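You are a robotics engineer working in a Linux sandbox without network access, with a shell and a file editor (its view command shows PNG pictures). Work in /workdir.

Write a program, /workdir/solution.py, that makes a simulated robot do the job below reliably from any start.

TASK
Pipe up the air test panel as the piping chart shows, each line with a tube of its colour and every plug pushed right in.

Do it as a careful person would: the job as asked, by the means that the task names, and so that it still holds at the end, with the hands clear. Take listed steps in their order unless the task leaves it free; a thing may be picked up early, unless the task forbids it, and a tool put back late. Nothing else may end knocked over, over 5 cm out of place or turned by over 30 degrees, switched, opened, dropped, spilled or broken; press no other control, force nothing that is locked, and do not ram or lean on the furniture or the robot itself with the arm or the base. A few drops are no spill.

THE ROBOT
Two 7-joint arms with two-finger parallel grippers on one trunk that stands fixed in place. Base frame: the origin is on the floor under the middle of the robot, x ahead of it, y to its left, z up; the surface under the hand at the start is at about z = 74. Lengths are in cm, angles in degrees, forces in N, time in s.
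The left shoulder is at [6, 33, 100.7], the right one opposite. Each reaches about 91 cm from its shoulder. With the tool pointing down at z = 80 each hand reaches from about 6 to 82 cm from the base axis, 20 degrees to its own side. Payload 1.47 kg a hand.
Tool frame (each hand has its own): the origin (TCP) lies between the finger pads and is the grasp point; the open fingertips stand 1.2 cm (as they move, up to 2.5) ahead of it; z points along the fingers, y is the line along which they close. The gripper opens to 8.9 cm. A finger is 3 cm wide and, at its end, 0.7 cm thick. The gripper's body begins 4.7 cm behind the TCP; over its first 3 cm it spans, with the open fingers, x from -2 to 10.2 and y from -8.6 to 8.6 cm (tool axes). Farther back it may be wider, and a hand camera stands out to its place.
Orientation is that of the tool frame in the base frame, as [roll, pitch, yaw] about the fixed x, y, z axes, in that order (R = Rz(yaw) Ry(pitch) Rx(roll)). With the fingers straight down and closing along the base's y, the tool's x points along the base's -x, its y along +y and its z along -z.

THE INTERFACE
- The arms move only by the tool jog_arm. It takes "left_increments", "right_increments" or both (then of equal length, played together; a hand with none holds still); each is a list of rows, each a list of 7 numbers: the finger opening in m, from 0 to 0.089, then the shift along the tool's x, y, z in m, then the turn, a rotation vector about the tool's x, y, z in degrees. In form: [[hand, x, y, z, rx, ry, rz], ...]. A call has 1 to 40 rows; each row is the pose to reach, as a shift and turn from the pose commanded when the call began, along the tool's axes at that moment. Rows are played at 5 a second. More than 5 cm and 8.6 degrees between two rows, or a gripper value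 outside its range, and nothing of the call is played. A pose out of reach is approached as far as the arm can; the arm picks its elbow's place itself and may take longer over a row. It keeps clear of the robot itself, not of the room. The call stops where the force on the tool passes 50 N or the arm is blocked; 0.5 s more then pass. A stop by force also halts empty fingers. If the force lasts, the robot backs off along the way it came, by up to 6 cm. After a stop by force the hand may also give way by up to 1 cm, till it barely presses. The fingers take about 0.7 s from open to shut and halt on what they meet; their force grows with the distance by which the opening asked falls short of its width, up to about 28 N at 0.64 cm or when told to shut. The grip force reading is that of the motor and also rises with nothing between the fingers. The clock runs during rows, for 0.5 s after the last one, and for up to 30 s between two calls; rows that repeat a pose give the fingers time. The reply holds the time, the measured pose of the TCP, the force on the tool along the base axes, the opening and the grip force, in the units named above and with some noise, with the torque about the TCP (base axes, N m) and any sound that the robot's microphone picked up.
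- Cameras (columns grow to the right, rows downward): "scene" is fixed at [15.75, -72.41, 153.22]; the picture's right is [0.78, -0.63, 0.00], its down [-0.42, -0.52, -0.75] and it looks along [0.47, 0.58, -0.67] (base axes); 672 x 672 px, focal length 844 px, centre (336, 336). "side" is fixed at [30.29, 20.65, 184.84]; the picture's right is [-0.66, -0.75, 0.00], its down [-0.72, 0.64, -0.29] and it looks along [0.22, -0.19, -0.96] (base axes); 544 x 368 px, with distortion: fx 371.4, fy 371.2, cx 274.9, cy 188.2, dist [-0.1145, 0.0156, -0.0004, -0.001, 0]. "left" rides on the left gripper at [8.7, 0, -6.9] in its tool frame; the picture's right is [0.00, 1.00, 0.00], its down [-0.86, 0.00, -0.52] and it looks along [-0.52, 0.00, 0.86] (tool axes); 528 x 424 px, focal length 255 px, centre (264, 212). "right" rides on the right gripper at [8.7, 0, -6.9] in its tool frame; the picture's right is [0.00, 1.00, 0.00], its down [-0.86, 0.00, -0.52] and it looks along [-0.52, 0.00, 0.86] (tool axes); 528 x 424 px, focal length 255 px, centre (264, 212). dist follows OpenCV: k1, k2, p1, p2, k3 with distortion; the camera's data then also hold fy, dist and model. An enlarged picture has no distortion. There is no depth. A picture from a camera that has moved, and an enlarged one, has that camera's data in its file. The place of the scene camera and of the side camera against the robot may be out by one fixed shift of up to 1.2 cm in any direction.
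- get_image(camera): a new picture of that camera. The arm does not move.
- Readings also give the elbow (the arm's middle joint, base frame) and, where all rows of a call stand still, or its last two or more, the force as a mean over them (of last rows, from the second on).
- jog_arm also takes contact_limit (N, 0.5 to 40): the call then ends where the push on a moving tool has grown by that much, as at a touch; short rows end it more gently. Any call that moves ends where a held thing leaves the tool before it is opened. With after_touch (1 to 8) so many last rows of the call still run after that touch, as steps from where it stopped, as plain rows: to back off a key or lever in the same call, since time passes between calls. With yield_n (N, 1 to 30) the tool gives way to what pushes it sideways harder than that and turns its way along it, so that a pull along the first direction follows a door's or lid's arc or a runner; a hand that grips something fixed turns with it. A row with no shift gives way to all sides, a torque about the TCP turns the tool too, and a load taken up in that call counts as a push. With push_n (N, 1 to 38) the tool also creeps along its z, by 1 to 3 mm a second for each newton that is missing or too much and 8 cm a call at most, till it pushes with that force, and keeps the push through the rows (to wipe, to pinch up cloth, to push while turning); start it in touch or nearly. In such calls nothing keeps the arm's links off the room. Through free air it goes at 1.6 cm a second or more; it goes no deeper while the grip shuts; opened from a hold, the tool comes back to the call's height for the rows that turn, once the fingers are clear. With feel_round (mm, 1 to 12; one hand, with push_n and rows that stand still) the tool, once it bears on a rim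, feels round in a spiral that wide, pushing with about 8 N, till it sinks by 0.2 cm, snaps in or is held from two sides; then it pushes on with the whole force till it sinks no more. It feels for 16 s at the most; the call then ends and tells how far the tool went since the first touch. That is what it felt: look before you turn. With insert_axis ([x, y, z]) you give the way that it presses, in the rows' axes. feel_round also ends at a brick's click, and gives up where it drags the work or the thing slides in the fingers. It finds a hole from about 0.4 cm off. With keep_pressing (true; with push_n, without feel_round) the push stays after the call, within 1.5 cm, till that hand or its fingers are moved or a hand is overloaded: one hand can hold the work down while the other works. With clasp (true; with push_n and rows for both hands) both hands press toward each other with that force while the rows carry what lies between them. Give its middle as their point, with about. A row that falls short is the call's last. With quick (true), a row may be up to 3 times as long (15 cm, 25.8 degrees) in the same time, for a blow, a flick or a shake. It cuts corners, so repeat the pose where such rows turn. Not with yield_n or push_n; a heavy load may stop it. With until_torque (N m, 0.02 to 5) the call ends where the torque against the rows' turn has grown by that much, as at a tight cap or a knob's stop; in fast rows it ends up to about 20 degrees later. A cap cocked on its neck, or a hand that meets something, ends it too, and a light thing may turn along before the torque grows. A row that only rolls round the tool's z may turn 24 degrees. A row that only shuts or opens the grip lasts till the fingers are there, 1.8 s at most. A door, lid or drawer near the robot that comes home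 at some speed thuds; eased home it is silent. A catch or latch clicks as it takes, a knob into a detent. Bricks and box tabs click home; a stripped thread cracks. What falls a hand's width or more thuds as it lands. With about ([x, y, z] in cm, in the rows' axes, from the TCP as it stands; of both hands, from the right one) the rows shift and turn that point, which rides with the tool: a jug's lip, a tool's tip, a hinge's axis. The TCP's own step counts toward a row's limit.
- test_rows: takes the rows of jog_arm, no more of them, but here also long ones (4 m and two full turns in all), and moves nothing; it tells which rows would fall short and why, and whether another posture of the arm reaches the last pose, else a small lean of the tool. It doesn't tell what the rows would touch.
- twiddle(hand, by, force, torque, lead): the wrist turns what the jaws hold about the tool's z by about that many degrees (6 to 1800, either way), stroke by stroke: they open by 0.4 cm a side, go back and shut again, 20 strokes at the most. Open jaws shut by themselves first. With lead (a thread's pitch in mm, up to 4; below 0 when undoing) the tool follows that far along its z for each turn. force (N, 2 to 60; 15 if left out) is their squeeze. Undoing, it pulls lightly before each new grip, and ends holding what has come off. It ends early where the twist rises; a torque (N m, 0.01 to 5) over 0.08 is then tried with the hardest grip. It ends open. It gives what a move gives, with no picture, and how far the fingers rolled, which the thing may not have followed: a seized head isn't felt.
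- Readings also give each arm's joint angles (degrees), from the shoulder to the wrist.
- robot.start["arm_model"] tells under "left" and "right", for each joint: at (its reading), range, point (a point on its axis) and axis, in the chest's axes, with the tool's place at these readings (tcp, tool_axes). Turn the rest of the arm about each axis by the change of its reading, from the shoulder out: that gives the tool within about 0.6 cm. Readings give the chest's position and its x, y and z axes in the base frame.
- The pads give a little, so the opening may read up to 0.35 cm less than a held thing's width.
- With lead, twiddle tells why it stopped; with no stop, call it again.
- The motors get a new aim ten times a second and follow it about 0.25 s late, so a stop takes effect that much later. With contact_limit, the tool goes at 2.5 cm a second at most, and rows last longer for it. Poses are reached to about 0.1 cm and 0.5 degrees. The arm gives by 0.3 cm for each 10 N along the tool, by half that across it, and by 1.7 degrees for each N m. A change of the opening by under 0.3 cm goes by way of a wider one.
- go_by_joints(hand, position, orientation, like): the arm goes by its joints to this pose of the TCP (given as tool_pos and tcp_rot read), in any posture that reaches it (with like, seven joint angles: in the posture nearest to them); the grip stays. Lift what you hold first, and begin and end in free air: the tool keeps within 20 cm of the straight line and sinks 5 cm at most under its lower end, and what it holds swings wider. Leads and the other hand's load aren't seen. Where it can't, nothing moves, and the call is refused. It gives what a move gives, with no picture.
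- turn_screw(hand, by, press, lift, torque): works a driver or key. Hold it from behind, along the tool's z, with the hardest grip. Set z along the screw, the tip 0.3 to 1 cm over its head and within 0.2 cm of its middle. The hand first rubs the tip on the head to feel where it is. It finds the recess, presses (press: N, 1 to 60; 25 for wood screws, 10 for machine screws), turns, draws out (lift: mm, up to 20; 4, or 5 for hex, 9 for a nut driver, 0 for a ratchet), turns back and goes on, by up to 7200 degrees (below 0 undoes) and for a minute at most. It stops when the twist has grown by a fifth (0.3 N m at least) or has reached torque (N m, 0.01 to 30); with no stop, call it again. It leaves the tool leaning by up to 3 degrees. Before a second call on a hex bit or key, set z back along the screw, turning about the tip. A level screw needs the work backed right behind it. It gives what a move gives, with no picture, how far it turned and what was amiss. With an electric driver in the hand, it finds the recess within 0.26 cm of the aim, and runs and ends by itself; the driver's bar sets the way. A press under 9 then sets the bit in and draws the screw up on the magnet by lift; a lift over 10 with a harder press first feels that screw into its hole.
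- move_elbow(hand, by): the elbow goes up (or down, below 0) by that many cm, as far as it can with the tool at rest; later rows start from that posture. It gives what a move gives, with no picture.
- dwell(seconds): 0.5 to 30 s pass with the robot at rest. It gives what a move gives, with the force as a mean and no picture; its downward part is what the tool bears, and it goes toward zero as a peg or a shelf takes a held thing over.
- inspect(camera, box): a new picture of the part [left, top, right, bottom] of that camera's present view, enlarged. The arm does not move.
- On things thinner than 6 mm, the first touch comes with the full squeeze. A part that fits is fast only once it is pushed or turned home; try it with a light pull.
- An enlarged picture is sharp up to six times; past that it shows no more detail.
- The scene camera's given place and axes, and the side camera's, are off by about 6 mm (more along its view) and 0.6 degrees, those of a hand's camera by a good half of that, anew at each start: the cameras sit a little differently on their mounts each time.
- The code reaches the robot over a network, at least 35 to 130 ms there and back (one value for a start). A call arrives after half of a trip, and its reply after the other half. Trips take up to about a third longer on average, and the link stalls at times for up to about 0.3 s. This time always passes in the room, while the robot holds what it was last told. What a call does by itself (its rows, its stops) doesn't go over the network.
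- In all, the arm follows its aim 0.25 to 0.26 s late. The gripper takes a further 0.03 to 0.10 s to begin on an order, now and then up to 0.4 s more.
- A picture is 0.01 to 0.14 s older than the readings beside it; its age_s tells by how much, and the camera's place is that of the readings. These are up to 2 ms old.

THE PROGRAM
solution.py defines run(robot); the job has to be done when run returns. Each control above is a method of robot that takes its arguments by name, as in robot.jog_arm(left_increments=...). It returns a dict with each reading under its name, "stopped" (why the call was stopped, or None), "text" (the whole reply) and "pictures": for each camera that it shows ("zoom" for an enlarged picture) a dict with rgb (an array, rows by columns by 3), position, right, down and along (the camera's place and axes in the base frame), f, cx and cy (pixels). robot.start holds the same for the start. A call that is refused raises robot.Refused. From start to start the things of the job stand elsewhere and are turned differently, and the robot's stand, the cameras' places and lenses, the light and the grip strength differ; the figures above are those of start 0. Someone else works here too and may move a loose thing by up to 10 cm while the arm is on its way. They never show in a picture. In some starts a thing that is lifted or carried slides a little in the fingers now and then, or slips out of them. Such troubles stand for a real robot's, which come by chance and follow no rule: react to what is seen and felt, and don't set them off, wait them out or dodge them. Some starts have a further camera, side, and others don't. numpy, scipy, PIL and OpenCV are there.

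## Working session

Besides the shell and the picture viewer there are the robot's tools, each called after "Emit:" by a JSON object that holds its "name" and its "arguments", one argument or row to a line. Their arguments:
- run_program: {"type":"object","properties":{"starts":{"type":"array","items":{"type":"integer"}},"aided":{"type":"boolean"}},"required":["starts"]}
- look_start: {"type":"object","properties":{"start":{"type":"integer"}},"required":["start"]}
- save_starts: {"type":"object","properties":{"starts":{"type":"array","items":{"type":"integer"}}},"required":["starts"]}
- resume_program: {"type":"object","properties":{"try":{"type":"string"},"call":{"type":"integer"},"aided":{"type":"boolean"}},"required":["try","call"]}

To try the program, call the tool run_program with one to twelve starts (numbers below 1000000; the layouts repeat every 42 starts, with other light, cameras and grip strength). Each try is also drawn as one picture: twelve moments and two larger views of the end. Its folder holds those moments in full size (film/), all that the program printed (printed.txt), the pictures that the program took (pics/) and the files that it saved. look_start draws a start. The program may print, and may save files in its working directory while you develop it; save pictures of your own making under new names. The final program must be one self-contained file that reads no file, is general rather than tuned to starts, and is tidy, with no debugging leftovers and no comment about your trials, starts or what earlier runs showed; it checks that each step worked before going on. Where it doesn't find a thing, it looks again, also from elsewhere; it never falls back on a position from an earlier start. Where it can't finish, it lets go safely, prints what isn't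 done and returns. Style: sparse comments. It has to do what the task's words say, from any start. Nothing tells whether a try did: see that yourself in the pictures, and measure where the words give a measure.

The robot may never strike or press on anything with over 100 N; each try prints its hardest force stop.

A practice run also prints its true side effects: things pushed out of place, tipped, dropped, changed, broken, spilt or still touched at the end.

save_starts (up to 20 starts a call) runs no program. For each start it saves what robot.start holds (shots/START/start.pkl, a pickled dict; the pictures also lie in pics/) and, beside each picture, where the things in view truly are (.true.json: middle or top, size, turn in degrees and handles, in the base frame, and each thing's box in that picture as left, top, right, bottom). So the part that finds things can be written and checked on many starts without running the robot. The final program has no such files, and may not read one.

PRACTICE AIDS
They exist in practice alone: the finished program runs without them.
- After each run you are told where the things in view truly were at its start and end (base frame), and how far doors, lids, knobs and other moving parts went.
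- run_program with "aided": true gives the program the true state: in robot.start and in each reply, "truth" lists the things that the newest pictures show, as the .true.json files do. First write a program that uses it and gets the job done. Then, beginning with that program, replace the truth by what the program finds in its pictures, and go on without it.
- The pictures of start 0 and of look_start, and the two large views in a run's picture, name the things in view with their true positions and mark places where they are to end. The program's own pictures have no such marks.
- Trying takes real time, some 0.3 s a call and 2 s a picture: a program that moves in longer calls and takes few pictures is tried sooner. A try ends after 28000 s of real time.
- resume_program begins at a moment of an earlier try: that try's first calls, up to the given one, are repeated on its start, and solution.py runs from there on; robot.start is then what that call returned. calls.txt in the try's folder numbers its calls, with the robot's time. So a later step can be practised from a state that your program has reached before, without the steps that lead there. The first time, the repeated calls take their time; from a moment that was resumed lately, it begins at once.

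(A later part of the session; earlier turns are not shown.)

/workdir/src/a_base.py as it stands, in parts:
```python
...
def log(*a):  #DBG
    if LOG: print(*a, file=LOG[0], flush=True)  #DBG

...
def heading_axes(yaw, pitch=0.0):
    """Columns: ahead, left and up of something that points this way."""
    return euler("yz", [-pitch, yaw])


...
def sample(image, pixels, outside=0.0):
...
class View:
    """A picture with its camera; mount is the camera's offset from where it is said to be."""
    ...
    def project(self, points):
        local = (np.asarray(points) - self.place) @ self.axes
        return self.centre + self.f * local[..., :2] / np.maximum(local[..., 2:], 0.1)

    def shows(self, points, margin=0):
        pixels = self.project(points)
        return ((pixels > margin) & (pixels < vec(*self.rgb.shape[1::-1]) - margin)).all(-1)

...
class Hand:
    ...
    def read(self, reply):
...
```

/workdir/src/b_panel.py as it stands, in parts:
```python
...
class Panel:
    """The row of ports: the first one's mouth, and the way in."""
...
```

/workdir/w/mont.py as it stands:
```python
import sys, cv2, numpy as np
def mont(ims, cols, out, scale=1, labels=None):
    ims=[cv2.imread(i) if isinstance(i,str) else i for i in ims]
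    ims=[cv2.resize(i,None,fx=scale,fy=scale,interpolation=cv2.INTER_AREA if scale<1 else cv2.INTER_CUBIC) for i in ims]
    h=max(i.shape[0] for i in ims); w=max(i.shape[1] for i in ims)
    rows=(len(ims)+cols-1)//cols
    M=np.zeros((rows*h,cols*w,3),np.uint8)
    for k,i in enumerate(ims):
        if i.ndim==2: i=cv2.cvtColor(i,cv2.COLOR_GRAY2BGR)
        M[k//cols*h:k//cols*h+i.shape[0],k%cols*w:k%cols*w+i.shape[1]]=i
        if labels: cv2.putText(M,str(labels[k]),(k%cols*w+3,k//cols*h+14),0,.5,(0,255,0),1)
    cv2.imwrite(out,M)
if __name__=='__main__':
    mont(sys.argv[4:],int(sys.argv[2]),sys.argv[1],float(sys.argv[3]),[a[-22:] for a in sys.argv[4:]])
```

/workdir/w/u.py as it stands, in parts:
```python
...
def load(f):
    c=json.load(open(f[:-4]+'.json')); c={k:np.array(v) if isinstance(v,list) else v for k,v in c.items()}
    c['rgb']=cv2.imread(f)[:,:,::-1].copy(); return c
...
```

View /tmp/a.png

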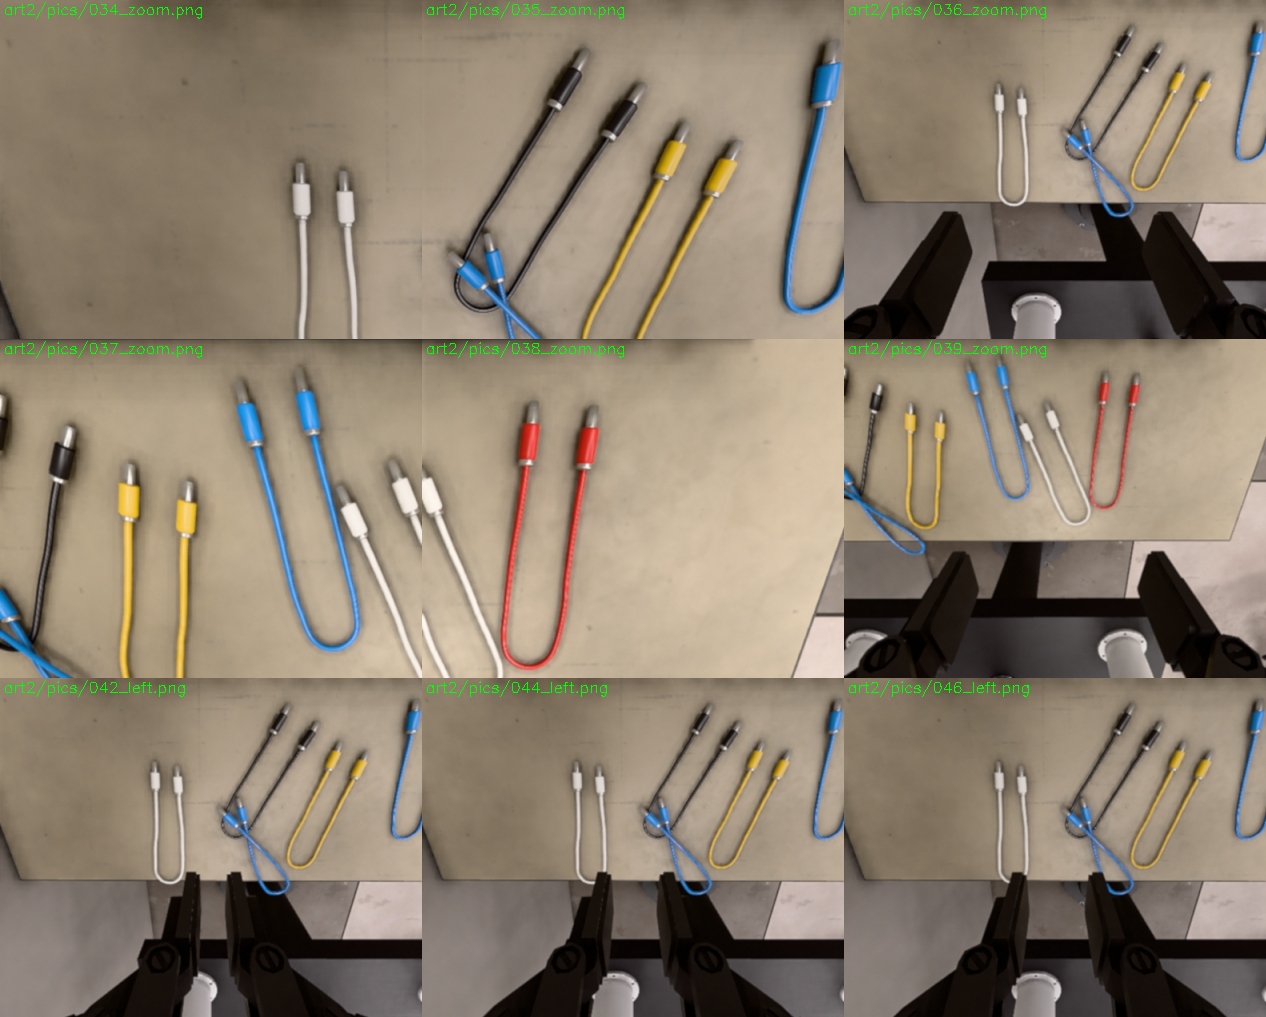

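```bash
cd /workdir && cat > w/d.py <<'EOF'
# dev helpers: load recorded views of a run as solution Views
import sys, glob, json, pickle, os, importlib.util
import numpy as np, cv2
sys.path.insert(0,'/workdir/w')
from mont import mont
def lib():
    import types
    m=types.ModuleType('S')
    for f in sorted(glob.glob('/workdir/src/*.py')):
        exec(compile(open(f).read(),f,'exec'),m.__dict__)
    sys.modules['S']=m
    return m
S=lib()
def records(run):
    out=[]
    with open(run+'/views.pkl','rb') as f:
        while True:
            try: out.append(pickle.load(f))
            except EOFError: break
    return out
def pics(run):
    fs=[f for f in glob.glob(run+'/pics/*.png') if not os.path.basename(f).startswith('000_')]
    return sorted(fs,key=lambda f:int(os.path.basename(f).split('_')[0]))
def view(f,rec):
    c=json.load(open(f[:-4]+'.json')); c['rgb']=cv2.imread(f)[:,:,::-1].copy()
    v=S.View(c,rec['mount']); v.gap=rec['gap']; v.rec=rec; v.truth=rec['truth']; v.file=f; v.n=rec['n']
    v.tool=(rec['pos'],rec['rot'])
    return v
def views(run,sel=None):
    R,P=records(run),pics(run)
    assert len(R)==len(P),(len(R),len(P))
    idx=range(len(R)) if sel is None else (range(len(R))[sel] if isinstance(sel,slice) else [n-1 for n in sel])
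    return [view(P[i],R[i]) for i in idx]
def panel(run): return S.Panel(*pickle.load(open(run+'/panel.pkl','rb'))[:2])
EOF
cat > /tmp/o.py <<'EOF'
from d import *
ims=[];lab=[]
for s in (2,5,6,7,8,14,17,21,33,34,38,41):
    r=f'runs/011_start{s}'; p=panel(r); V=views(r,slice(-9,-3))
    b,a=np.meshgrid(np.arange(0,42,.15),np.arange(-8,88,.15),indexing='ij')
    P=p.origin+np.stack([-b,-a,0*a-4.3],-1)@p.axes.T
    im=np.zeros(P.shape,np.uint8)
    for k in (2,5,0,1,3,4):
        v=V[k]; m=v.shows(P,1)&((a<38)==(k<3))
        im[m]=S.sample(v.rgb,v.project(P))[m]
    ims.append(im[:,:,::-1]);lab.append(s)
mont(ims,2,'/tmp/a.png',1,lab)
EOF
PYTHONPATH=w python3 /tmp/o.py
```

```text
Traceback (most recent call last):
  File "/tmp/o.py", line 1, in <module>
    from d import *
  File "/workdir/w/d.py", line 3, in <module>
    import numpy as np, cv2
ModuleNotFoundError: No module named 'cv2'
```

View /tmp/a.png

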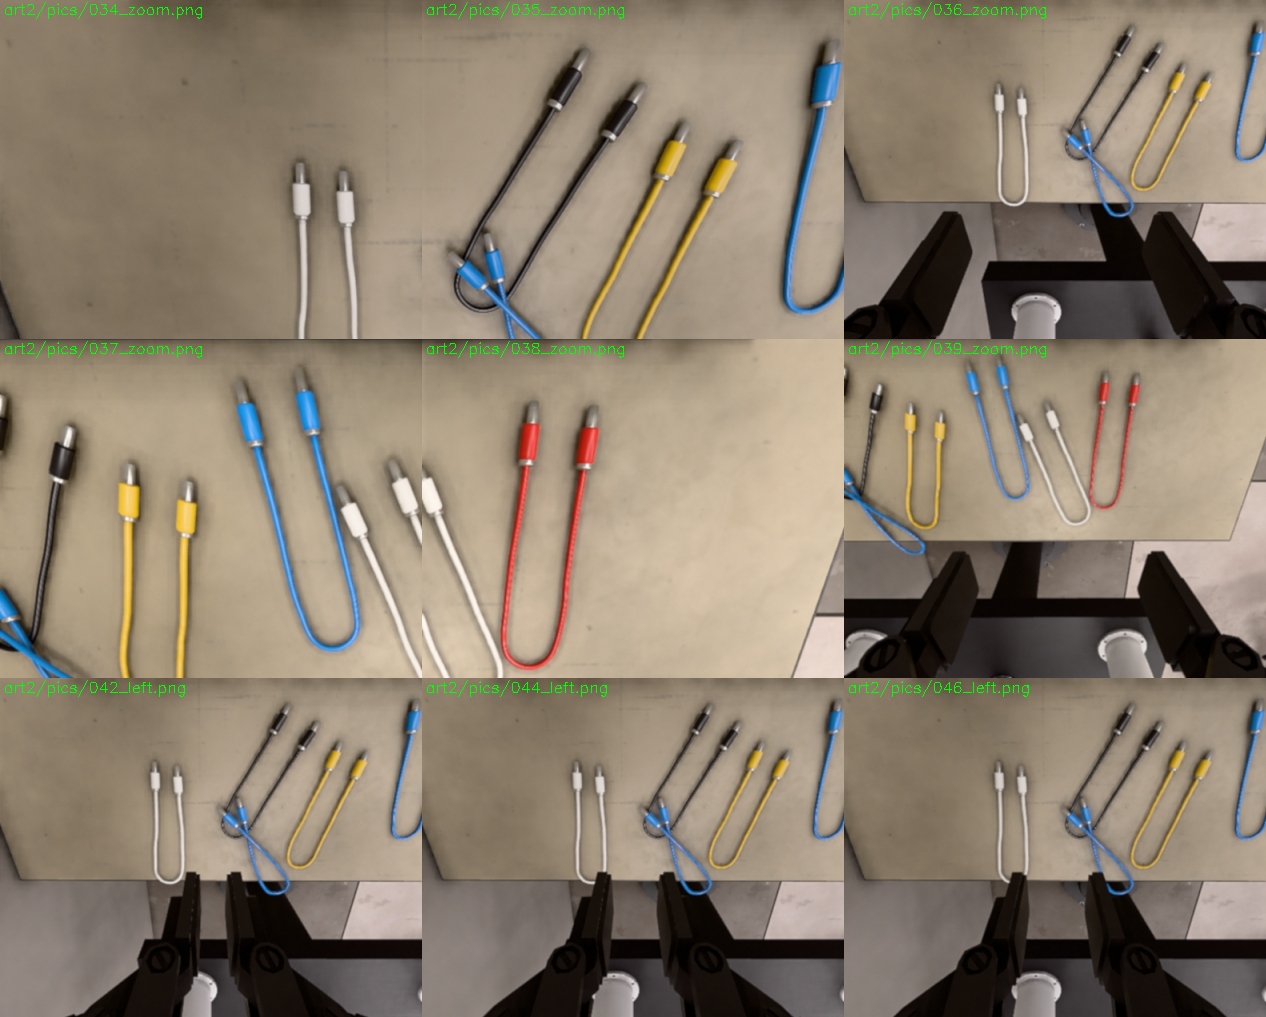

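```bash
cd /workdir && echo $PYTHONPATH && cat > py <<'EOF'
#!/bin/bash
cd /workdir; PYTHONPATH=/workdir/w:$PYTHONPATH exec python3 "$@"
EOF
chmod +x py && ./py /tmp/o.py
```

```text
(no output)
```

View /tmp/a.png

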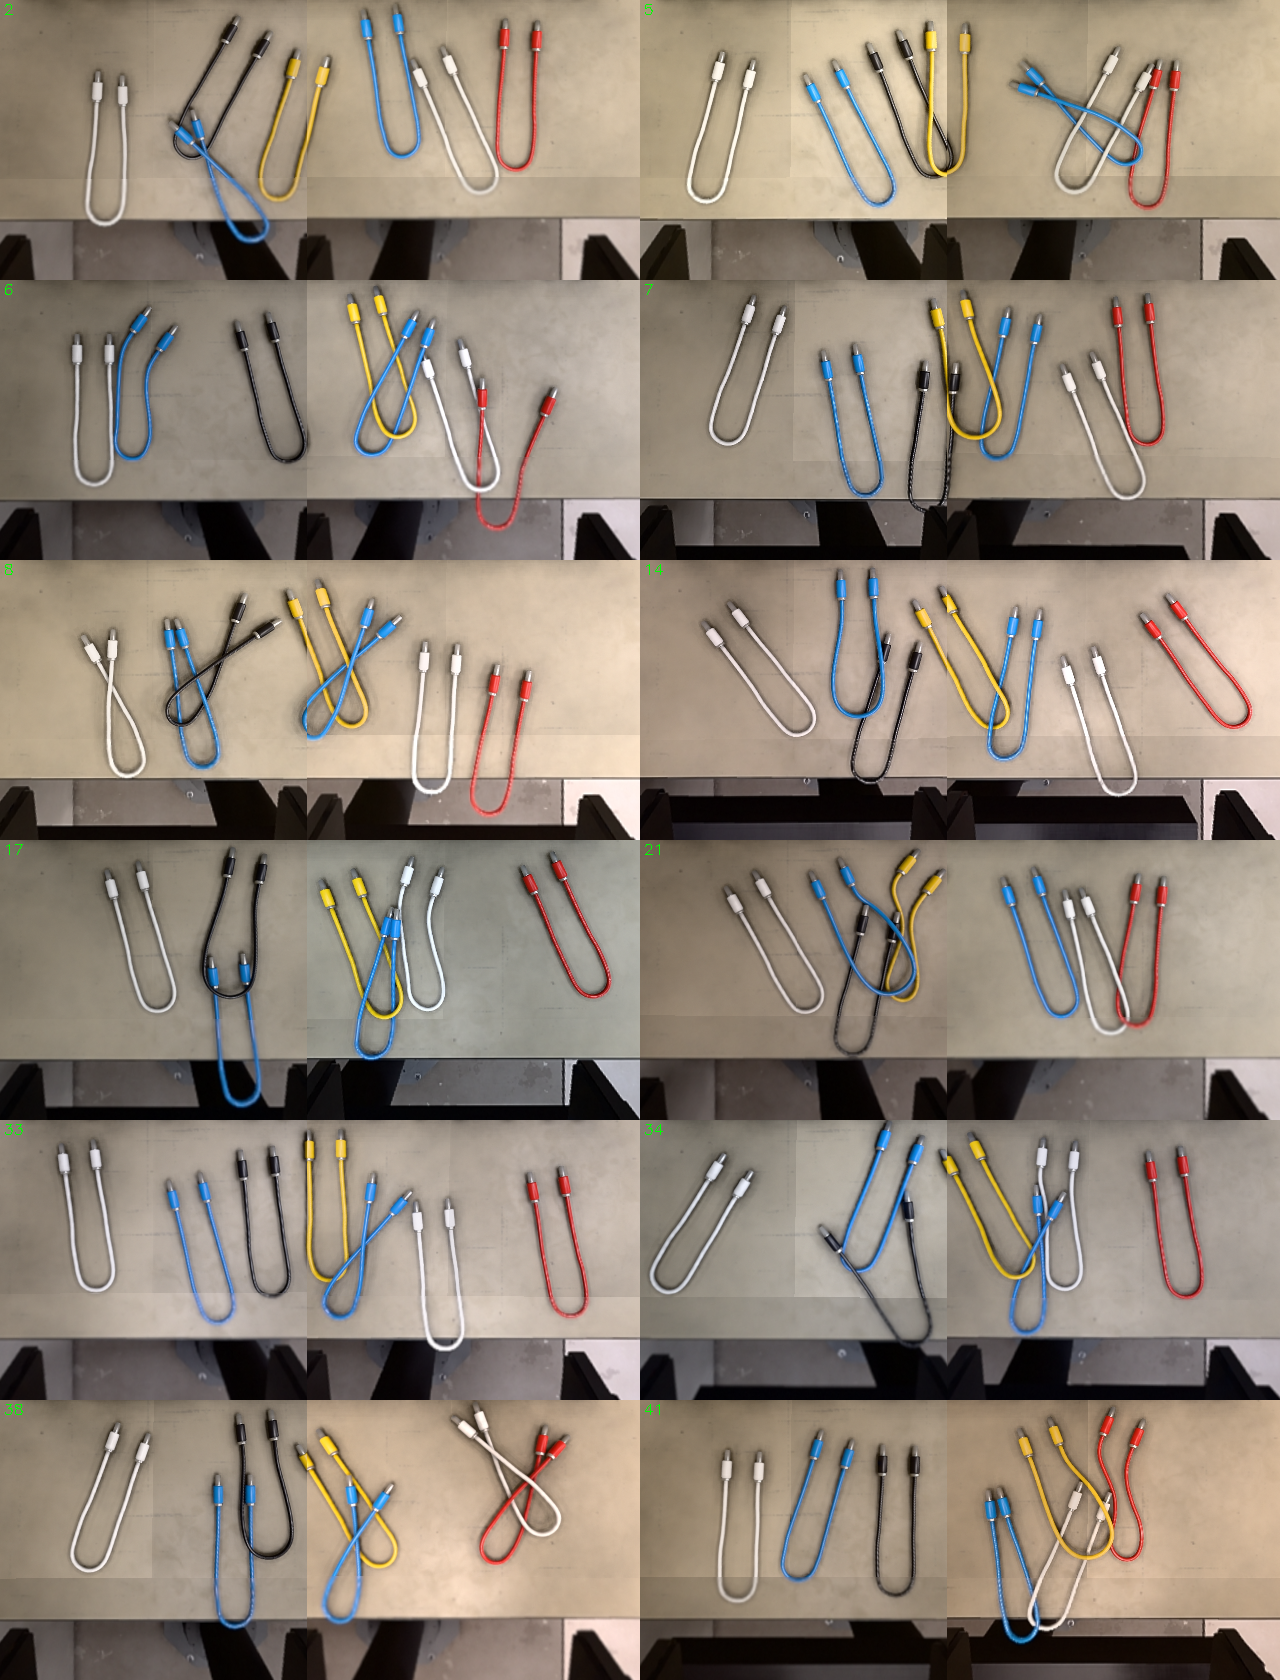

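```bash
cd /workdir && cat runs/011_start2/calls.txt | cut -c1-100 | sed -n 18,36p; cat w/kin.py; ./py -c "
from d import *
V=views('runs/011_start2',slice(-9,-3))
print(V[1].truth[:3])
"; ls runs/010_start0/pics runs/009_start0/pics | tr '\n' ' '
```

```text
18 23.0 s jog_arm
19 23.1 s inspect
20 25.1 s jog_arm
21 25.1 s inspect
22 29.5 s go_by_joints
23 31.7 s jog_arm
24 31.7 s inspect
25 33.7 s jog_arm
26 33.7 s inspect
27 38.0 s go_by_joints
28 41.7 s go_by_joints
29 41.8 s inspect
30 41.8 s inspect
31 41.9 s inspect
32 41.9 s inspect
33 42.0 s inspect
34 42.0 s inspect
35 43.6 s jog_arm
36 43.6 s get_image
import numpy as np, pickle
from scipy.spatial.transform import Rotation as Rot
class Kin:
    def __init__(s,m,chest):
        s.at=np.radians(m['at']); s.rng=np.radians(m['range']); s.p=np.array(m['point'])+chest; s.a=np.array(m['axis']); s.a/=np.linalg.norm(s.a,axis=1)[:,None]
        s.t=np.array(m['tcp'])+chest; s.R=np.array(m['tool_axes']).T
    def fk(s,q):
        R=np.eye(3); t=np.zeros(3); P=[];A=[]
        for i in range(7):
            P.append(R@s.p[i]+t);A.append(R@s.a[i])
            r=Rot.from_rotvec(s.a[i]*(q[i]-s.at[i])).as_matrix()
            t=t+R@(s.p[i]-r@s.p[i]); R=R@r
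        return R@s.t+t,R@s.R,np.array(P),np.array(A)
    def ik(s,p,R,q=None):
        q=s.at.copy() if q is None else q.copy()
        for it in range(150):
            t,r,P,A=s.fk(q)
            e=np.r_[p-t,30*Rot.from_matrix(R@r.T).as_rotvec()]
            if np.linalg.norm(e)<.02: break
            J=np.vstack([np.cross(A,t-P).T,30*A.T])
            d=J.T@np.linalg.solve(J@J.T+4*np.eye(6),e); d*=min(1,.2/np.abs(d).max())
            q=np.clip(q+d,s.rng[:,0],s.rng[:,1])
        return q,np.linalg.norm(e)
if __name__=='__main__':
  for st in (0,1,7,16,39):
    d=pickle.load(open(f'shots/{st}/start.pkl','rb'))
    print(st,d['chest position'],d['left_tool_pos'],d['right_tool_pos'],d['left_tcp_rot'],d['arm_model']['left']['point'][0],d['pictures']['left']['f'],d['pictures']['left']['rgb'].shape,d['pictures']['left'].keys(),d['pictures'].keys())
  d=pickle.load(open('shots/0/start.pkl','rb'))
  k=Kin(d['arm_model']['left'],np.array(d['chest position']))
  for tilt in (0,10,15,20,30,45):
    R=Rot.from_euler('y',-tilt,degrees=True).as_matrix()@np.diag([-1,1,-1.])
    out=[]
    for y in (33,15,0,-10):
        q=None;best=0
        for x in np.arange(50,100,1.):
            q,e=k.ik(np.array([x,y,78]),R,q)
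            if e<.1: best=x
            else: break
        out.append(best)
    print(tilt,out)
[{'name': 'black air tube', 'centre': [55.3, 21.1, 74.4], 'corners': [[62.5, 14.2, 74.7], [64.7, 18.9, 74.7], [49.3, 26.2, 74.3], [47.6, 22.8, 74.3]], 'top_z': 74.7}, {'name': 'black plug', 'centre': [66.7, 17.8, 74.7], 'size': [1.4, 1.4, 4.6], 'yaw': -119.0, 'tilt': 90, 'foot_top_z': [74.0, 75.4]}, {'name': 'black plug', 'centre': [64.5, 13.1, 74.7], 'size': [1.4, 1.4, 4.6], 'yaw': -120.0, 'tilt': 90, 'foot_top_z': [74.0, 75.4]}]
runs/009_start0/pics: 000_left.json 000_left.png 000_right.json 000_right.png 000_scene.json 000_scene.png 000_side.json 000_side.png 003_left.json 003_left.png 004_zoom.json 004_zoom.png 007_left.json 007_left.png 008_zoom.json 008_zoom.png 010_left.json 010_left.png 011_zoom.json 011_zoom.png 014_left.json 014_left.png 015_zoom.json 015_zoom.png 020_left.json 020_left.png 021_zoom.json 021_zoom.png 024_left.json 024_left.png 025_zoom.json 025_zoom.png 027_left.json 027_left.png 028_zoom.json 028_zoom.png 030_left.json 030_left.png 031_zoom.json 031_zoom.png 045_left.json 045_left.png 048_right.json 048_right.png 049_zoom.json 049_zoom.png 051_right.json 051_right.png 052_zoom.json 052_zoom.png 054_right.json 054_right.png 055_zoom.json 055_zoom.png 058_right.json 058_right.png 059_zoom.json 059_zoom.png 064_right.json 064_right.png 065_zoom.json 065_zoom.png 068_right.json 068_right.png 069_zoom.json 069_zoom.png 071_right.json 071_right.png 072_zoom.json 072_zoom.png 074_right.json 074_right.png 075_zoom.json 075_zoom.png 089_right.json 089_right.png  runs/010_start0/pics: 000_left.json 000_left.png 000_right.json 000_right.png 000_scene.json 000_scene.png 000_side.json 000_side.png 005_left.json 005_left.png 007_left.json 007_left.png 009_left.json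 009_left.png 010_zoom.json 010_zoom.png 011_zoom.json 011_zoom.png 042_left.json 042_left.png 043_zoom.json 043_zoom.png 060_left.json 060_left.png 061_zoom.json 061_zoom.png 062_zoom.json 062_zoom.png 067_left.json 067_left.png 068_zoom.json 068_zoom.png 069_zoom.json 069_zoom.png 
```

```bash
cd /workdir && p=runs/010_start0/pics; python3 w/mont.py /tmp/a.png 3 0.8 $p/005_left.png $p/007_left.png $p/009_left.png $p/010_zoom.png $p/042_left.png $p/061_zoom.png
./py - <<'EOF'
import pickle,numpy as np
d=pickle.load(open('shots/0/start.pkl','rb'))
m=d['arm_model']['left']
for k in m: print(k,m[k])
EOF
```

```text
at [61.18, -24.57, -22.55, 118.08, -9.21, 84.87, -138.68]
range [[-175.0, 175.0], [-116.0, 118.0], [-175.0, 175.0], [-3.0, 181.0], [-175.0, 175.0], [-95.0, 178.0], [-175.0, 175.0]]
point [[6.0, 33.0, 0.0], [6.0, 33.0, 0.0], [0.13, 43.67, 26.65], [4.02, 40.78, 28.66], [30.97, 18.74, 33.22], [30.97, 18.74, 33.22], [36.68, 13.72, 23.52]]
axis [[0.0, 0.0, -1.0], [0.8761, 0.4821, 0.0], [0.2004, -0.3643, -0.9095], [0.641, 0.7508, -0.1595], [-0.748, 0.6576, 0.0894], [0.6603, 0.751, 0.0], [0.0, 0.0, 1.0]]
slides [False, False, False, False, False, False, False]
tcp [36.68, 13.72, 8.54]
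tool_axes [[-1.0, 0.0, 0.0], [0.0, 1.0, 0.0], [0.0, 0.0, -1.0]]
```

View /tmp/a.png

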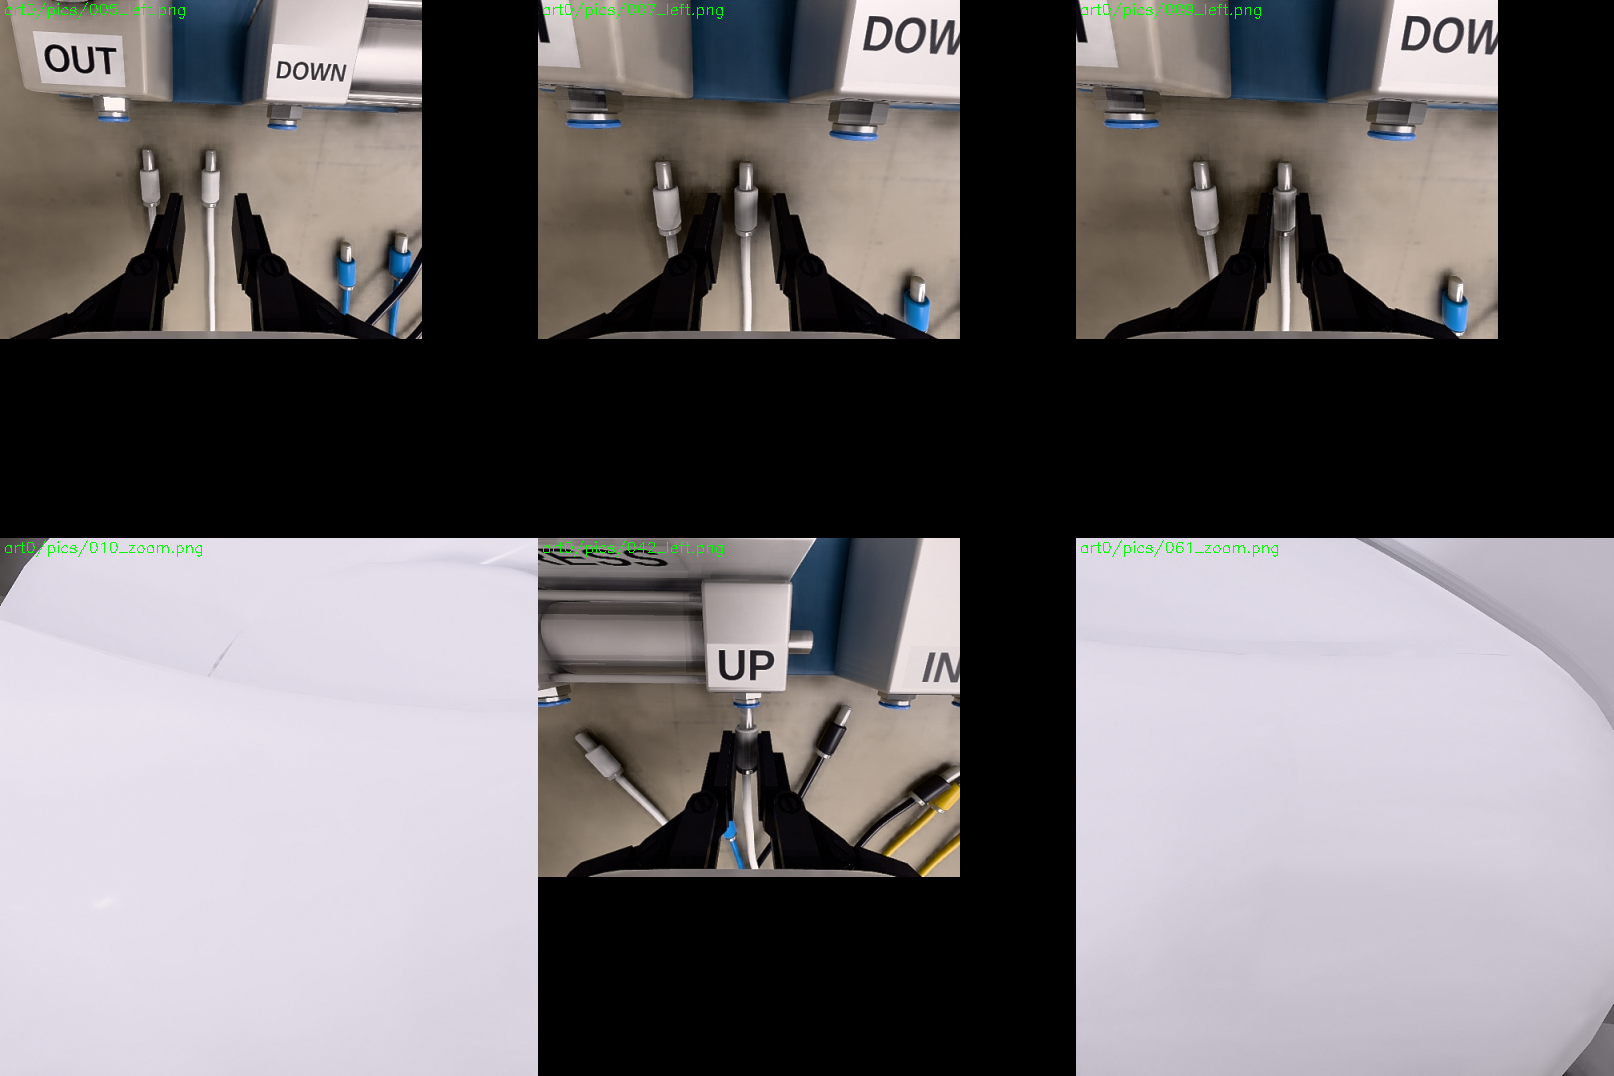

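```bash
cd /workdir && cat > /tmp/c.py <<'EOF'
from d import *
res={c:[] for c in S.COLOURS+('stem','table')}
tabs=[]
for s in (2,5,6,7,8,14,17,21,33,34,38,41):
    r=f'runs/011_start{s}'; p=panel(r); V=views(r,slice(-9,-3))
    for v in (V[0],V[1],V[3],V[4]):
        rgb=cv2.GaussianBlur(v.rgb.astype(np.float32),(0,0),.8)
        bg=cv2.resize(cv2.medianBlur(cv2.resize(v.rgb,None,fx=.25,fy=.25,interpolation=cv2.INTER_AREA),31),v.rgb.shape[1::-1]).astype(np.float32)
        L=np.log((rgb+6)/(bg+6)); tabs.append(np.median(v.rgb.reshape(-1,3),0))
        res['table']+=list(L[20::80,20::80].reshape(-1,3))
        for t in v.truth:
            if 'plug' in t['name']:
                h=(t['yaw']+180)%180-90; A=S.heading_axes(h); c=np.array(t['centre'])
                if not v.shows(c,30): continue
                for a in (-1.3,-.6,.1):
                    for l in (-.35,0,.35): res[t['name'].split()[0]].append(S.sample(L,v.project(c+A@[a,l,0])[None])[0])
                for a in (1.4,1.8):
                    for l in (-.2,0,.2): res['stem'].append(S.sample(L,v.project(c+A@[a,l,0])[None])[0])
for k,x in res.items():
    x=np.array(x); f=np.c_[x.mean(1),x[:,2]-x[:,0],x[:,0]-x[:,1],x[:,1]-x[:,2],x.max(1)]
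    print(k,len(x)); print(np.percentile(f,[2,10,50,90,98],axis=0).T)
print(np.array(tabs)[::4].T)
EOF
./py /tmp/c.py
```

```text
black 387
[[-2.32 -2.01 -0.89 -0.33 -0.17]
 [-0.6  -0.14  0.19  0.31  1.39]
 [-0.77 -0.06 -0.02  0.17  0.27]
 [-0.64 -0.3  -0.17 -0.02  0.29]
 [-2.07 -1.83 -0.77 -0.18  0.12]]
white 378
[[ 0.28  0.36  0.51  0.65  0.7 ]
 [ 0.09  0.13  0.18  0.21  0.23]
 [-0.11 -0.07 -0.06 -0.04 -0.03]
 [-0.15 -0.14 -0.12 -0.08 -0.05]
 [ 0.36  0.45  0.6   0.76  0.8 ]]
blue 558
[[-1.15 -0.86 -0.23  0.07  0.17]
 [ 0.84  0.99  1.69  2.67  2.93]
 [-2.36 -2.14 -1.18 -0.57 -0.46]
 [-0.58 -0.56 -0.5  -0.42 -0.36]
 [-0.13  0.17  0.48  0.62  0.68]]Traceback (most recent call last):
  File "/tmp/c.py", line 20, in <module>
    x=np.array(x); f=np.c_[x.mean(1),x[:,2]-x[:,0],x[:,0]-x[:,1],x[:,1]-x[:,2],x.max(1)]
                           ~~~~~~^^^
    rcount = _count_reduce_items(arr, axis, keepdims=keepdims, where=where)
    items *= arr.shape[mu.normalize_axis_index(ax, arr.ndim)]
                       ~~~~~~~~~~~~~~~~~~~~~~~^^^^^^^^^^^^^^
numpy.exceptions.AxisError: axis 1 is out of bounds for array of dimension 1
```

```bash
cd /workdir && cat > /tmp/c.py <<'EOF'
from d import *
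ims=[]
for s in (2,5,6,7,8,14,17,21,33,34,38,41):
    r=f'runs/011_start{s}'; p=panel(r); V=views(r,slice(-9,-3)); row=[]
    for name in ('black plug','white plug'):
      got=[]
      for v in (V[1],V[3],V[0]):
        for t in v.truth:
            if t['name']==name:
                h=(t['yaw']+180)%180-90; A=S.heading_axes(h); c=np.array(t['centre'])
                if not v.shows(c,30): continue
                a,l=np.meshgrid(np.arange(3,-4,-.04),np.arange(1.6,-1.6,-.04),indexing='ij')
                got.append(S.sample(v.rgb,v.project(c+np.stack([a,l,0*a],-1)@A.T))[:,:,::-1])
      row+=[got[0],got[-1]]
    ims.append(np.vstack(row))
mont(ims,12,'/tmp/a.png',1.2)
EOF
./py /tmp/c.py
```

```text
(no output)
```

View /tmp/a.png

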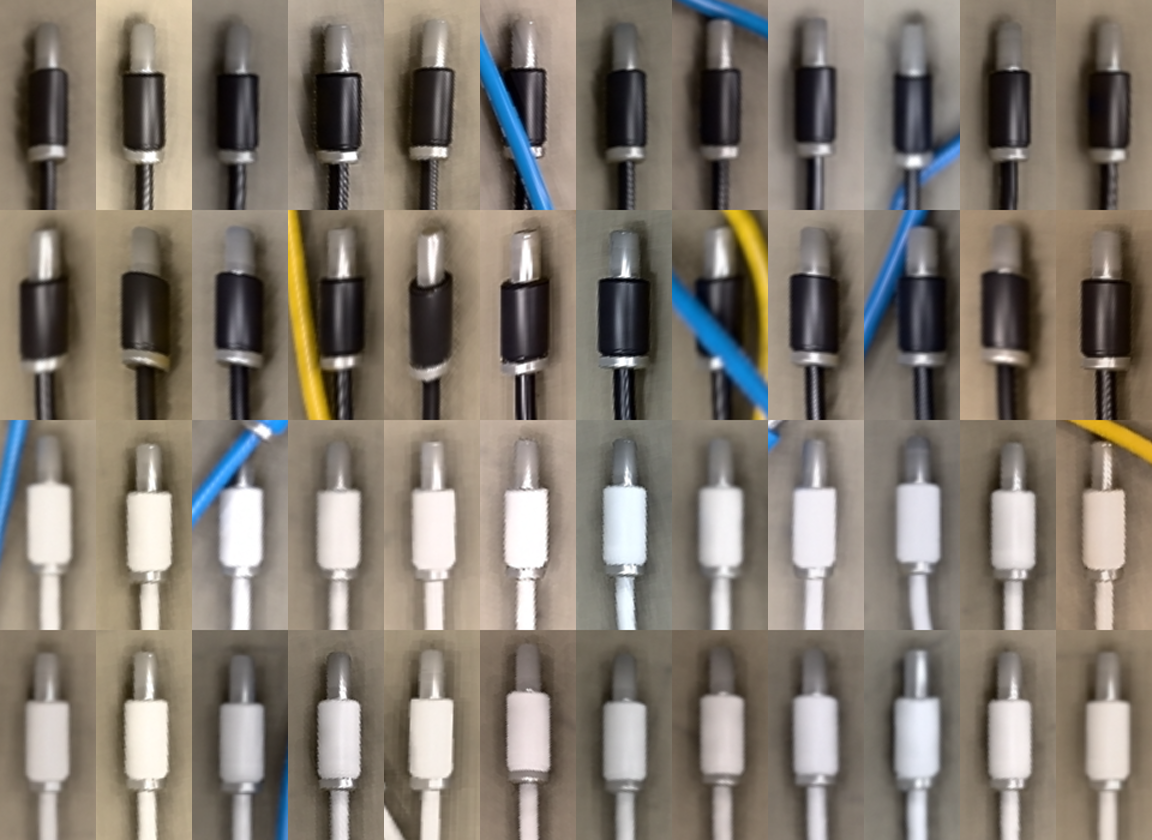

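```bash
cd /workdir && sed -n '/^def run/,$p' runs/010_start0/solution.py | cut -c1-200; ls runs/010_start0; grep -v '^ *\.' runs/010_start0/log.txt | cut -c1-170 | sed -n 1,75p
```

```text
def run(robot):
    L,R=Hand(robot,'left'),Hand(robot,'right')
    byj(R,[50,-30,100],flip(0,15),[4,0,0,120,0,50,0])
    byj(L,[55,29,92],flip(0,15),[4,10,0,120,0,40,0])
    L.go([60.2,29.1,81],flip(2,15),gap=3,hold=1); L.pic()
    L.go([60.2,29.1,76.95],step=1,hold=1); L.pic()
    L.move(gap=0,hold=1); tr(robot,L,'white plug'); scenezoom(robot,L.mp)
    tip=L.mR.T@(np.array([64,29.18,74.7])-L.mp); tip[1]=0; log(tip); zoom(L,L.mp+L.mR@tip-[1.5,0,0],3.5)
    L.move(L.p+[-2,0,6]); 
    F=flip(0,15); port=np.array([66.07,14.505,78.8])
    L.go(port-F@tip-[2,0,-1],F); 
    def servo(goal,gain=1,**kw):
        e=goal-(L.mp+L.mR@tip); w=Rot.from_matrix(F@L.mR.T).as_rotvec()*gain
        R2=Rot.from_rotvec(w).as_matrix()@L.R
        L.move(L.p+L.R@tip+e*gain-R2@tip,R2,**kw); log('   tip',L.mp+L.mR@tip-port)
    for off in ([0,.14,0],[0,0,.14],[0,0,-.14],[0,-.09,0],[0,0,0]):
        for i in range(3):
            servo(port+off+[-.3,0,0],step=.4)
            if np.linalg.norm((L.mp+L.mR@tip-port-off)[1:])<.03: break
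        L.move(L.p+[.7,0,0],step=.2,hold=2); log('   TIP',off,L.mp+L.mR@tip-port)
        if any(off): L.move(L.p-[.7,0,0],step=.2)
    L.pic(); zoom(L,port,3.5)
    for i in range(14):
        t=L.mp+L.mR@tip
        servo(np.r_[t[0]+.25,port[1:]],gain=.8,hold=2)
        if np.linalg.norm(L.F)>30: break
    tr(robot,L,'white plug'); scenezoom(robot,L.mp); zoom(L,port,3.5)
    L.move(L.p+[-.6,0,0],hold=2)
    L.move(gap=2.6,hold=2)
    L.move(L.p+[-2,0,7]); tr(robot,L,'white plug'); scenezoom(robot,[65,14,78.6]); zoom(L,port,3.5)
calls.txt
film
film.png
log.txt
pics
printed.txt
solution.py
3.5 byj [ 50.04 -30.03  99.98] [-179.8, -14.9, -0.1] [5.1, -17.2, -0.8, 133.7, -1.6, 48.6, 5.2] [2.15, -33.62, 130.21] None
7.1 byj [55.03 28.98 91.97] [-179.9, -14.7, -0.2] [12.5, -1.6, -7.4, 131.8, -2.7, 35.2, 6.9] [10.15, 32.5, 130.37] None
8.9 left to [60.2 29.1 81. ] at [60.19 29.25 80.93] [179.8, -15.3, 2.2] F [-0.3 -0.1 -0.5] gap 3.02 0.1 el [20.8, 30.9, 126.39] q [ 11  20  -6 126   1  19   6] {}
10.5 left to [60.2  29.1  76.95] at [60.2  29.04 77.01] [-179.9, -15.0, 2.1] F [0.2 0.3 0.5] gap 2.94 0.0 el [22.78, 30.03, 124.96] q [ 11  25  -6 126   2  14   6] {}
11.9 left to [60.2  29.1  76.95] at [60.2  29.04 77.01] [-179.9, -15.0, 2.1] F [-0.14 -0.06  0.07] gap 1.41 27.8 {}
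TRUE [([61.7, 29.1, 74.7], -88.0, 90)]
[3.08 0.   3.22]
13.3 left to [58.2  29.1  82.95] at [58.18 29.   83.  ] [-179.9, -15.0, 2.1] F [ 0.6 -0.4 -0.4] gap 1.41 28.1 el [17.85, 31.27, 127.78] q [ 12  14  -8 130   0  22   8] {}
15.6 left to [60.27 14.51 82.11] at [60.43 14.41 82.14] [-179.9, -15.0, 0.1] F [-0.3 -0.4 -0.7] gap 1.41 28.5 el [20.86, 26.47, 125.63] q [ 26  23  -6 117  -6  26  26] {}
17.1 left to [61.8  14.74 81.08] at [61.81 14.7  81.21] [-179.9, -15.0, -0.4] F [-0.5  0.1 -0.1] gap 1.41 27.8 {}
   tip [-0.46  0.17  0.1 ]
18.7 left to [61.96 14.68 80.98] at [62.01 14.52 81.07] [-179.9, -15.0, 0.1] F [0.6 0.  0.4] gap 1.41 27.7 {}
   tip [-0.26  0.03 -0.04]
19.4 left to [61.92 14.81 81.02] at [62.01 14.77 81.07] [-179.9, -15.0, 0.1] F [-0.2  0.6 -0.5] gap 1.41 28.0 {}
   tip [-0.26  0.28 -0.04]
21.2 left to [62.62 14.81 81.02] at [62.36 14.73 80.99] [179.8, -14.3, 0.2] F [-7.02  1.51  1.28] gap 1.41 28.3 {}
   TIP [0, 0.14, 0] [ 0.06  0.23 -0.17]
22.5 left to [61.92 14.81 81.02] at [61.92 14.81 81.14] [179.8, -15.1, 0.1] F [-0.6  0.4 -0.4] gap 1.41 27.9 {}
23.3 left to [61.97 14.5  81.13] at [61.98 14.45 81.23] [179.8, -15.1, 0.1] F [ 0.2 -0.2  0.3] gap 1.41 28.1 {}
   tip [-0.28 -0.06  0.13]
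24.1 left to [61.95 14.56 81.15] at [61.98 14.46 81.2 ] [-179.9, -14.7, 0.0] F [ 0.6 -0.4  0.4] gap 1.41 28.1 {}
   tip [-0.3  -0.04  0.07]
24.8 left to [61.94 14.6  81.2 ] at [62.06 14.57 81.34] [179.8, -15.1, 0.1] F [-0.7  0.7 -0.6] gap 1.41 27.8 {}
   tip [-0.2   0.06  0.24]
26.6 left to [62.64 14.6  81.2 ] at [62.53 14.53 81.1 ] [179.8, -14.7, 0.0] F [-2.68 -0.25 -1.98] gap 1.41 28.3 {}
   TIP [0, 0, 0.14] [ 0.25  0.01 -0.03]
27.9 left to [61.94 14.6  81.2 ] at [61.98 14.5  81.34] [179.8, -15.1, 0.1] F [ 0.8  0.9 -0.3] gap 1.41 28.1 {}
28.7 left to [61.93 14.61 80.83] at [61.99 14.46 80.91] [179.8, -15.1, 0.1] F [-0.1 -0.1 -1.2] gap 1.41 27.8 {}
   tip [-0.27 -0.05 -0.19]
29.4 left to [61.91 14.65 80.89] at [61.96 14.62 80.91] [-179.5, -15.0, -0.1] F [ 0.2  1.4 -0.9] gap 1.41 28.3 {}
   tip [-0.31  0.14 -0.2 ]
30.2 left to [61.91 14.54 80.95] at [61.98 14.44 81.02] [-179.9, -14.7, 0.0] F [-0.3 -0.2  0.1] gap 1.41 27.8 {}
   tip [-0.3  -0.06 -0.11]
32.0 left to [62.61 14.54 80.95] at [62.67 14.54 81.02] [179.9, -15.0, -0.4] F [-0.87  0.58  0.17] gap 1.41 28.1 {}
   TIP [0, 0, -0.14] [ 0.4   0.   -0.09]
33.3 left to [61.91 14.54 80.95] at [61.96 14.58 81.04] [179.8, -15.1, -0.4] F [-0.1 -0.3 -0.2] gap 1.41 28.1 {}
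34.1 left to [61.92 14.37 81.02] at [61.97 14.47 81.11] [-179.8, -14.6, 0.0] F [-1.1 -0.2  0.1] gap 1.41 27.8 {}
   tip [-0.31 -0.02 -0.03]
34.8 left to [61.92 14.32 81.02] at [62.01 14.31 81.11] [179.8, -15.0, 0.1] F [-0.5 -0.3 -0.4] gap 1.41 27.5 {}
   tip [-0.26 -0.2   0.  ]
35.6 left to [61.88 14.42 81.02] at [61.91 14.4  81.09] [179.8, -15.0, 0.1] F [ 0.4 -0.4 -0.1] gap 1.41 27.7 {}
   tip [-0.36 -0.11 -0.02]
37.4 left to [62.58 14.42 81.02] at [62.52 14.46 81.05] [179.9, -14.8, 0.2] F [-2.17  1.66 -0.59] gap 1.41 28.1 {}
   TIP [0, -0.09, 0] [ 0.24 -0.04 -0.07]
38.7 left to [61.88 14.42 81.02] at [61.96 14.39 81.14] [-179.8, -15.3, 0.1] F [ 0.2 -0.6  0.3] gap 1.41 28.0 {}
39.5 left to [61.88 14.54 80.99] at [61.92 14.49 81.11] [179.8, -14.9, 0.1] F [-0.2 -0.7  0.8] gap 1.41 28.0 {}
   tip [-0.35 -0.02 -0.01]
41.2 left to [62.58 14.54 80.99] at [62.57 14.48 81.04] [179.9, -14.9, 0.2] F [-0.02  0.16 -0.51] gap 1.41 27.4 {}
   TIP [0, 0, 0] [ 0.3  -0.02 -0.08]
42.5 left to [62.78 14.56 81.05] at [62.74 14.52 81.04] [179.9, -14.7, 0.1] F [-1.88 -0.08 -1.47] gap 1.41 28.3 {}
   tip [ 0.46  0.02 -0.09]
43.7 left to [62.97 14.55 81.1 ] at [62.85 14.53 81.02] [179.9, -15.0, -0.5] F [-3.82 -0.56 -2.33] gap 1.41 27.3 {}
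   tip [ 0.58 -0.01 -0.09]
44.8 left to [63.17 14.53 81.17] at [63.09 14.5  81.08] [-180.0, -15.0, 0.0] F [-3.25 -1.61 -3.21] gap 1.41 28.4 {}
   tip [ 0.82 -0.01 -0.03]
46.0 left to [63.37 14.53 81.2 ] at [63.23 14.5  81.11] [-180.0, -15.0, 0.1] F [-3.45 -0.64 -2.93] gap 1.41 27.2 {}
   tip [0.96 0.   0.  ]
47.1 left to [63.57 14.54 81.2 ] at [63.3  14.51 81.13] [-179.9, -14.8, 0.1] F [-5.68  0.21 -2.4 ] gap 1.41 27.9 {}
   tip [1.02 0.02 0.01]
48.3 left to [63.77 14.53 81.18] at [63.38 14.51 81.11] [-179.9, -14.7, 0.1] F [-8.22  0.74 -0.8 ] gap 1.41 27.9 {}
   tip [ 1.1   0.02 -0.02]
49.5 left to [63.96 14.53 81.18] at [63.44 14.52 81.1 ] [-179.9, -14.9, -0.4] F [-10.9    1.27   0.14] gap 1.41 28.2 {}
   tip [ 1.17 -0.01 -0.02]
50.6 left to [64.15 14.52 81.19] at [63.74 14.48 81.08] [180.0, -15.2, 0.2] F [-10.08   1.15  -0.48] gap 1.41 27.5 {}
   tip [ 1.48 -0.01 -0.02]
51.8 left to [64.36 14.54 81.21] at [63.85 14.52 81.09] [180.0, -14.6, -0.1] F [-10.33  -0.09  -1.47] gap 1.41 27.8 {'heard': 'snap'}
   tip [ 1.57  0.01 -0.05]
53.0 left to [64.55 14.52 81.23] at [63.96 14.49 81.11] [-179.9, -14.5, 0.0] F [-13.36   1.18  -0.47] gap 1.41 27.3 {}
   tip [ 1.67 -0.01 -0.03]
54.1 left to [64.73 14.54 81.23] at [63.94 14.49 81.07] [-179.9, -15.0, -0.1] F [-16.4    1.48   1.07] gap 1.41 28.0 {}
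   tip [ 1.67 -0.02 -0.04]
55.3 left to [64.93 14.55 81.26] at [63.96 14.48 81.06] [-179.8, -14.7, -0.1] F [-21.67   2.47   2.6 ] gap 1.41 27.6 {}
   tip [ 1.68 -0.02 -0.07]
56.4 left to [65.12 14.57 81.3 ] at [64.02 14.51 81.03] [179.6, -14.7, 0.0] F [-23.97   1.9    3.9 ] gap 1.41 28.0 {}
   tip [ 1.74 -0.02 -0.1 ]
```

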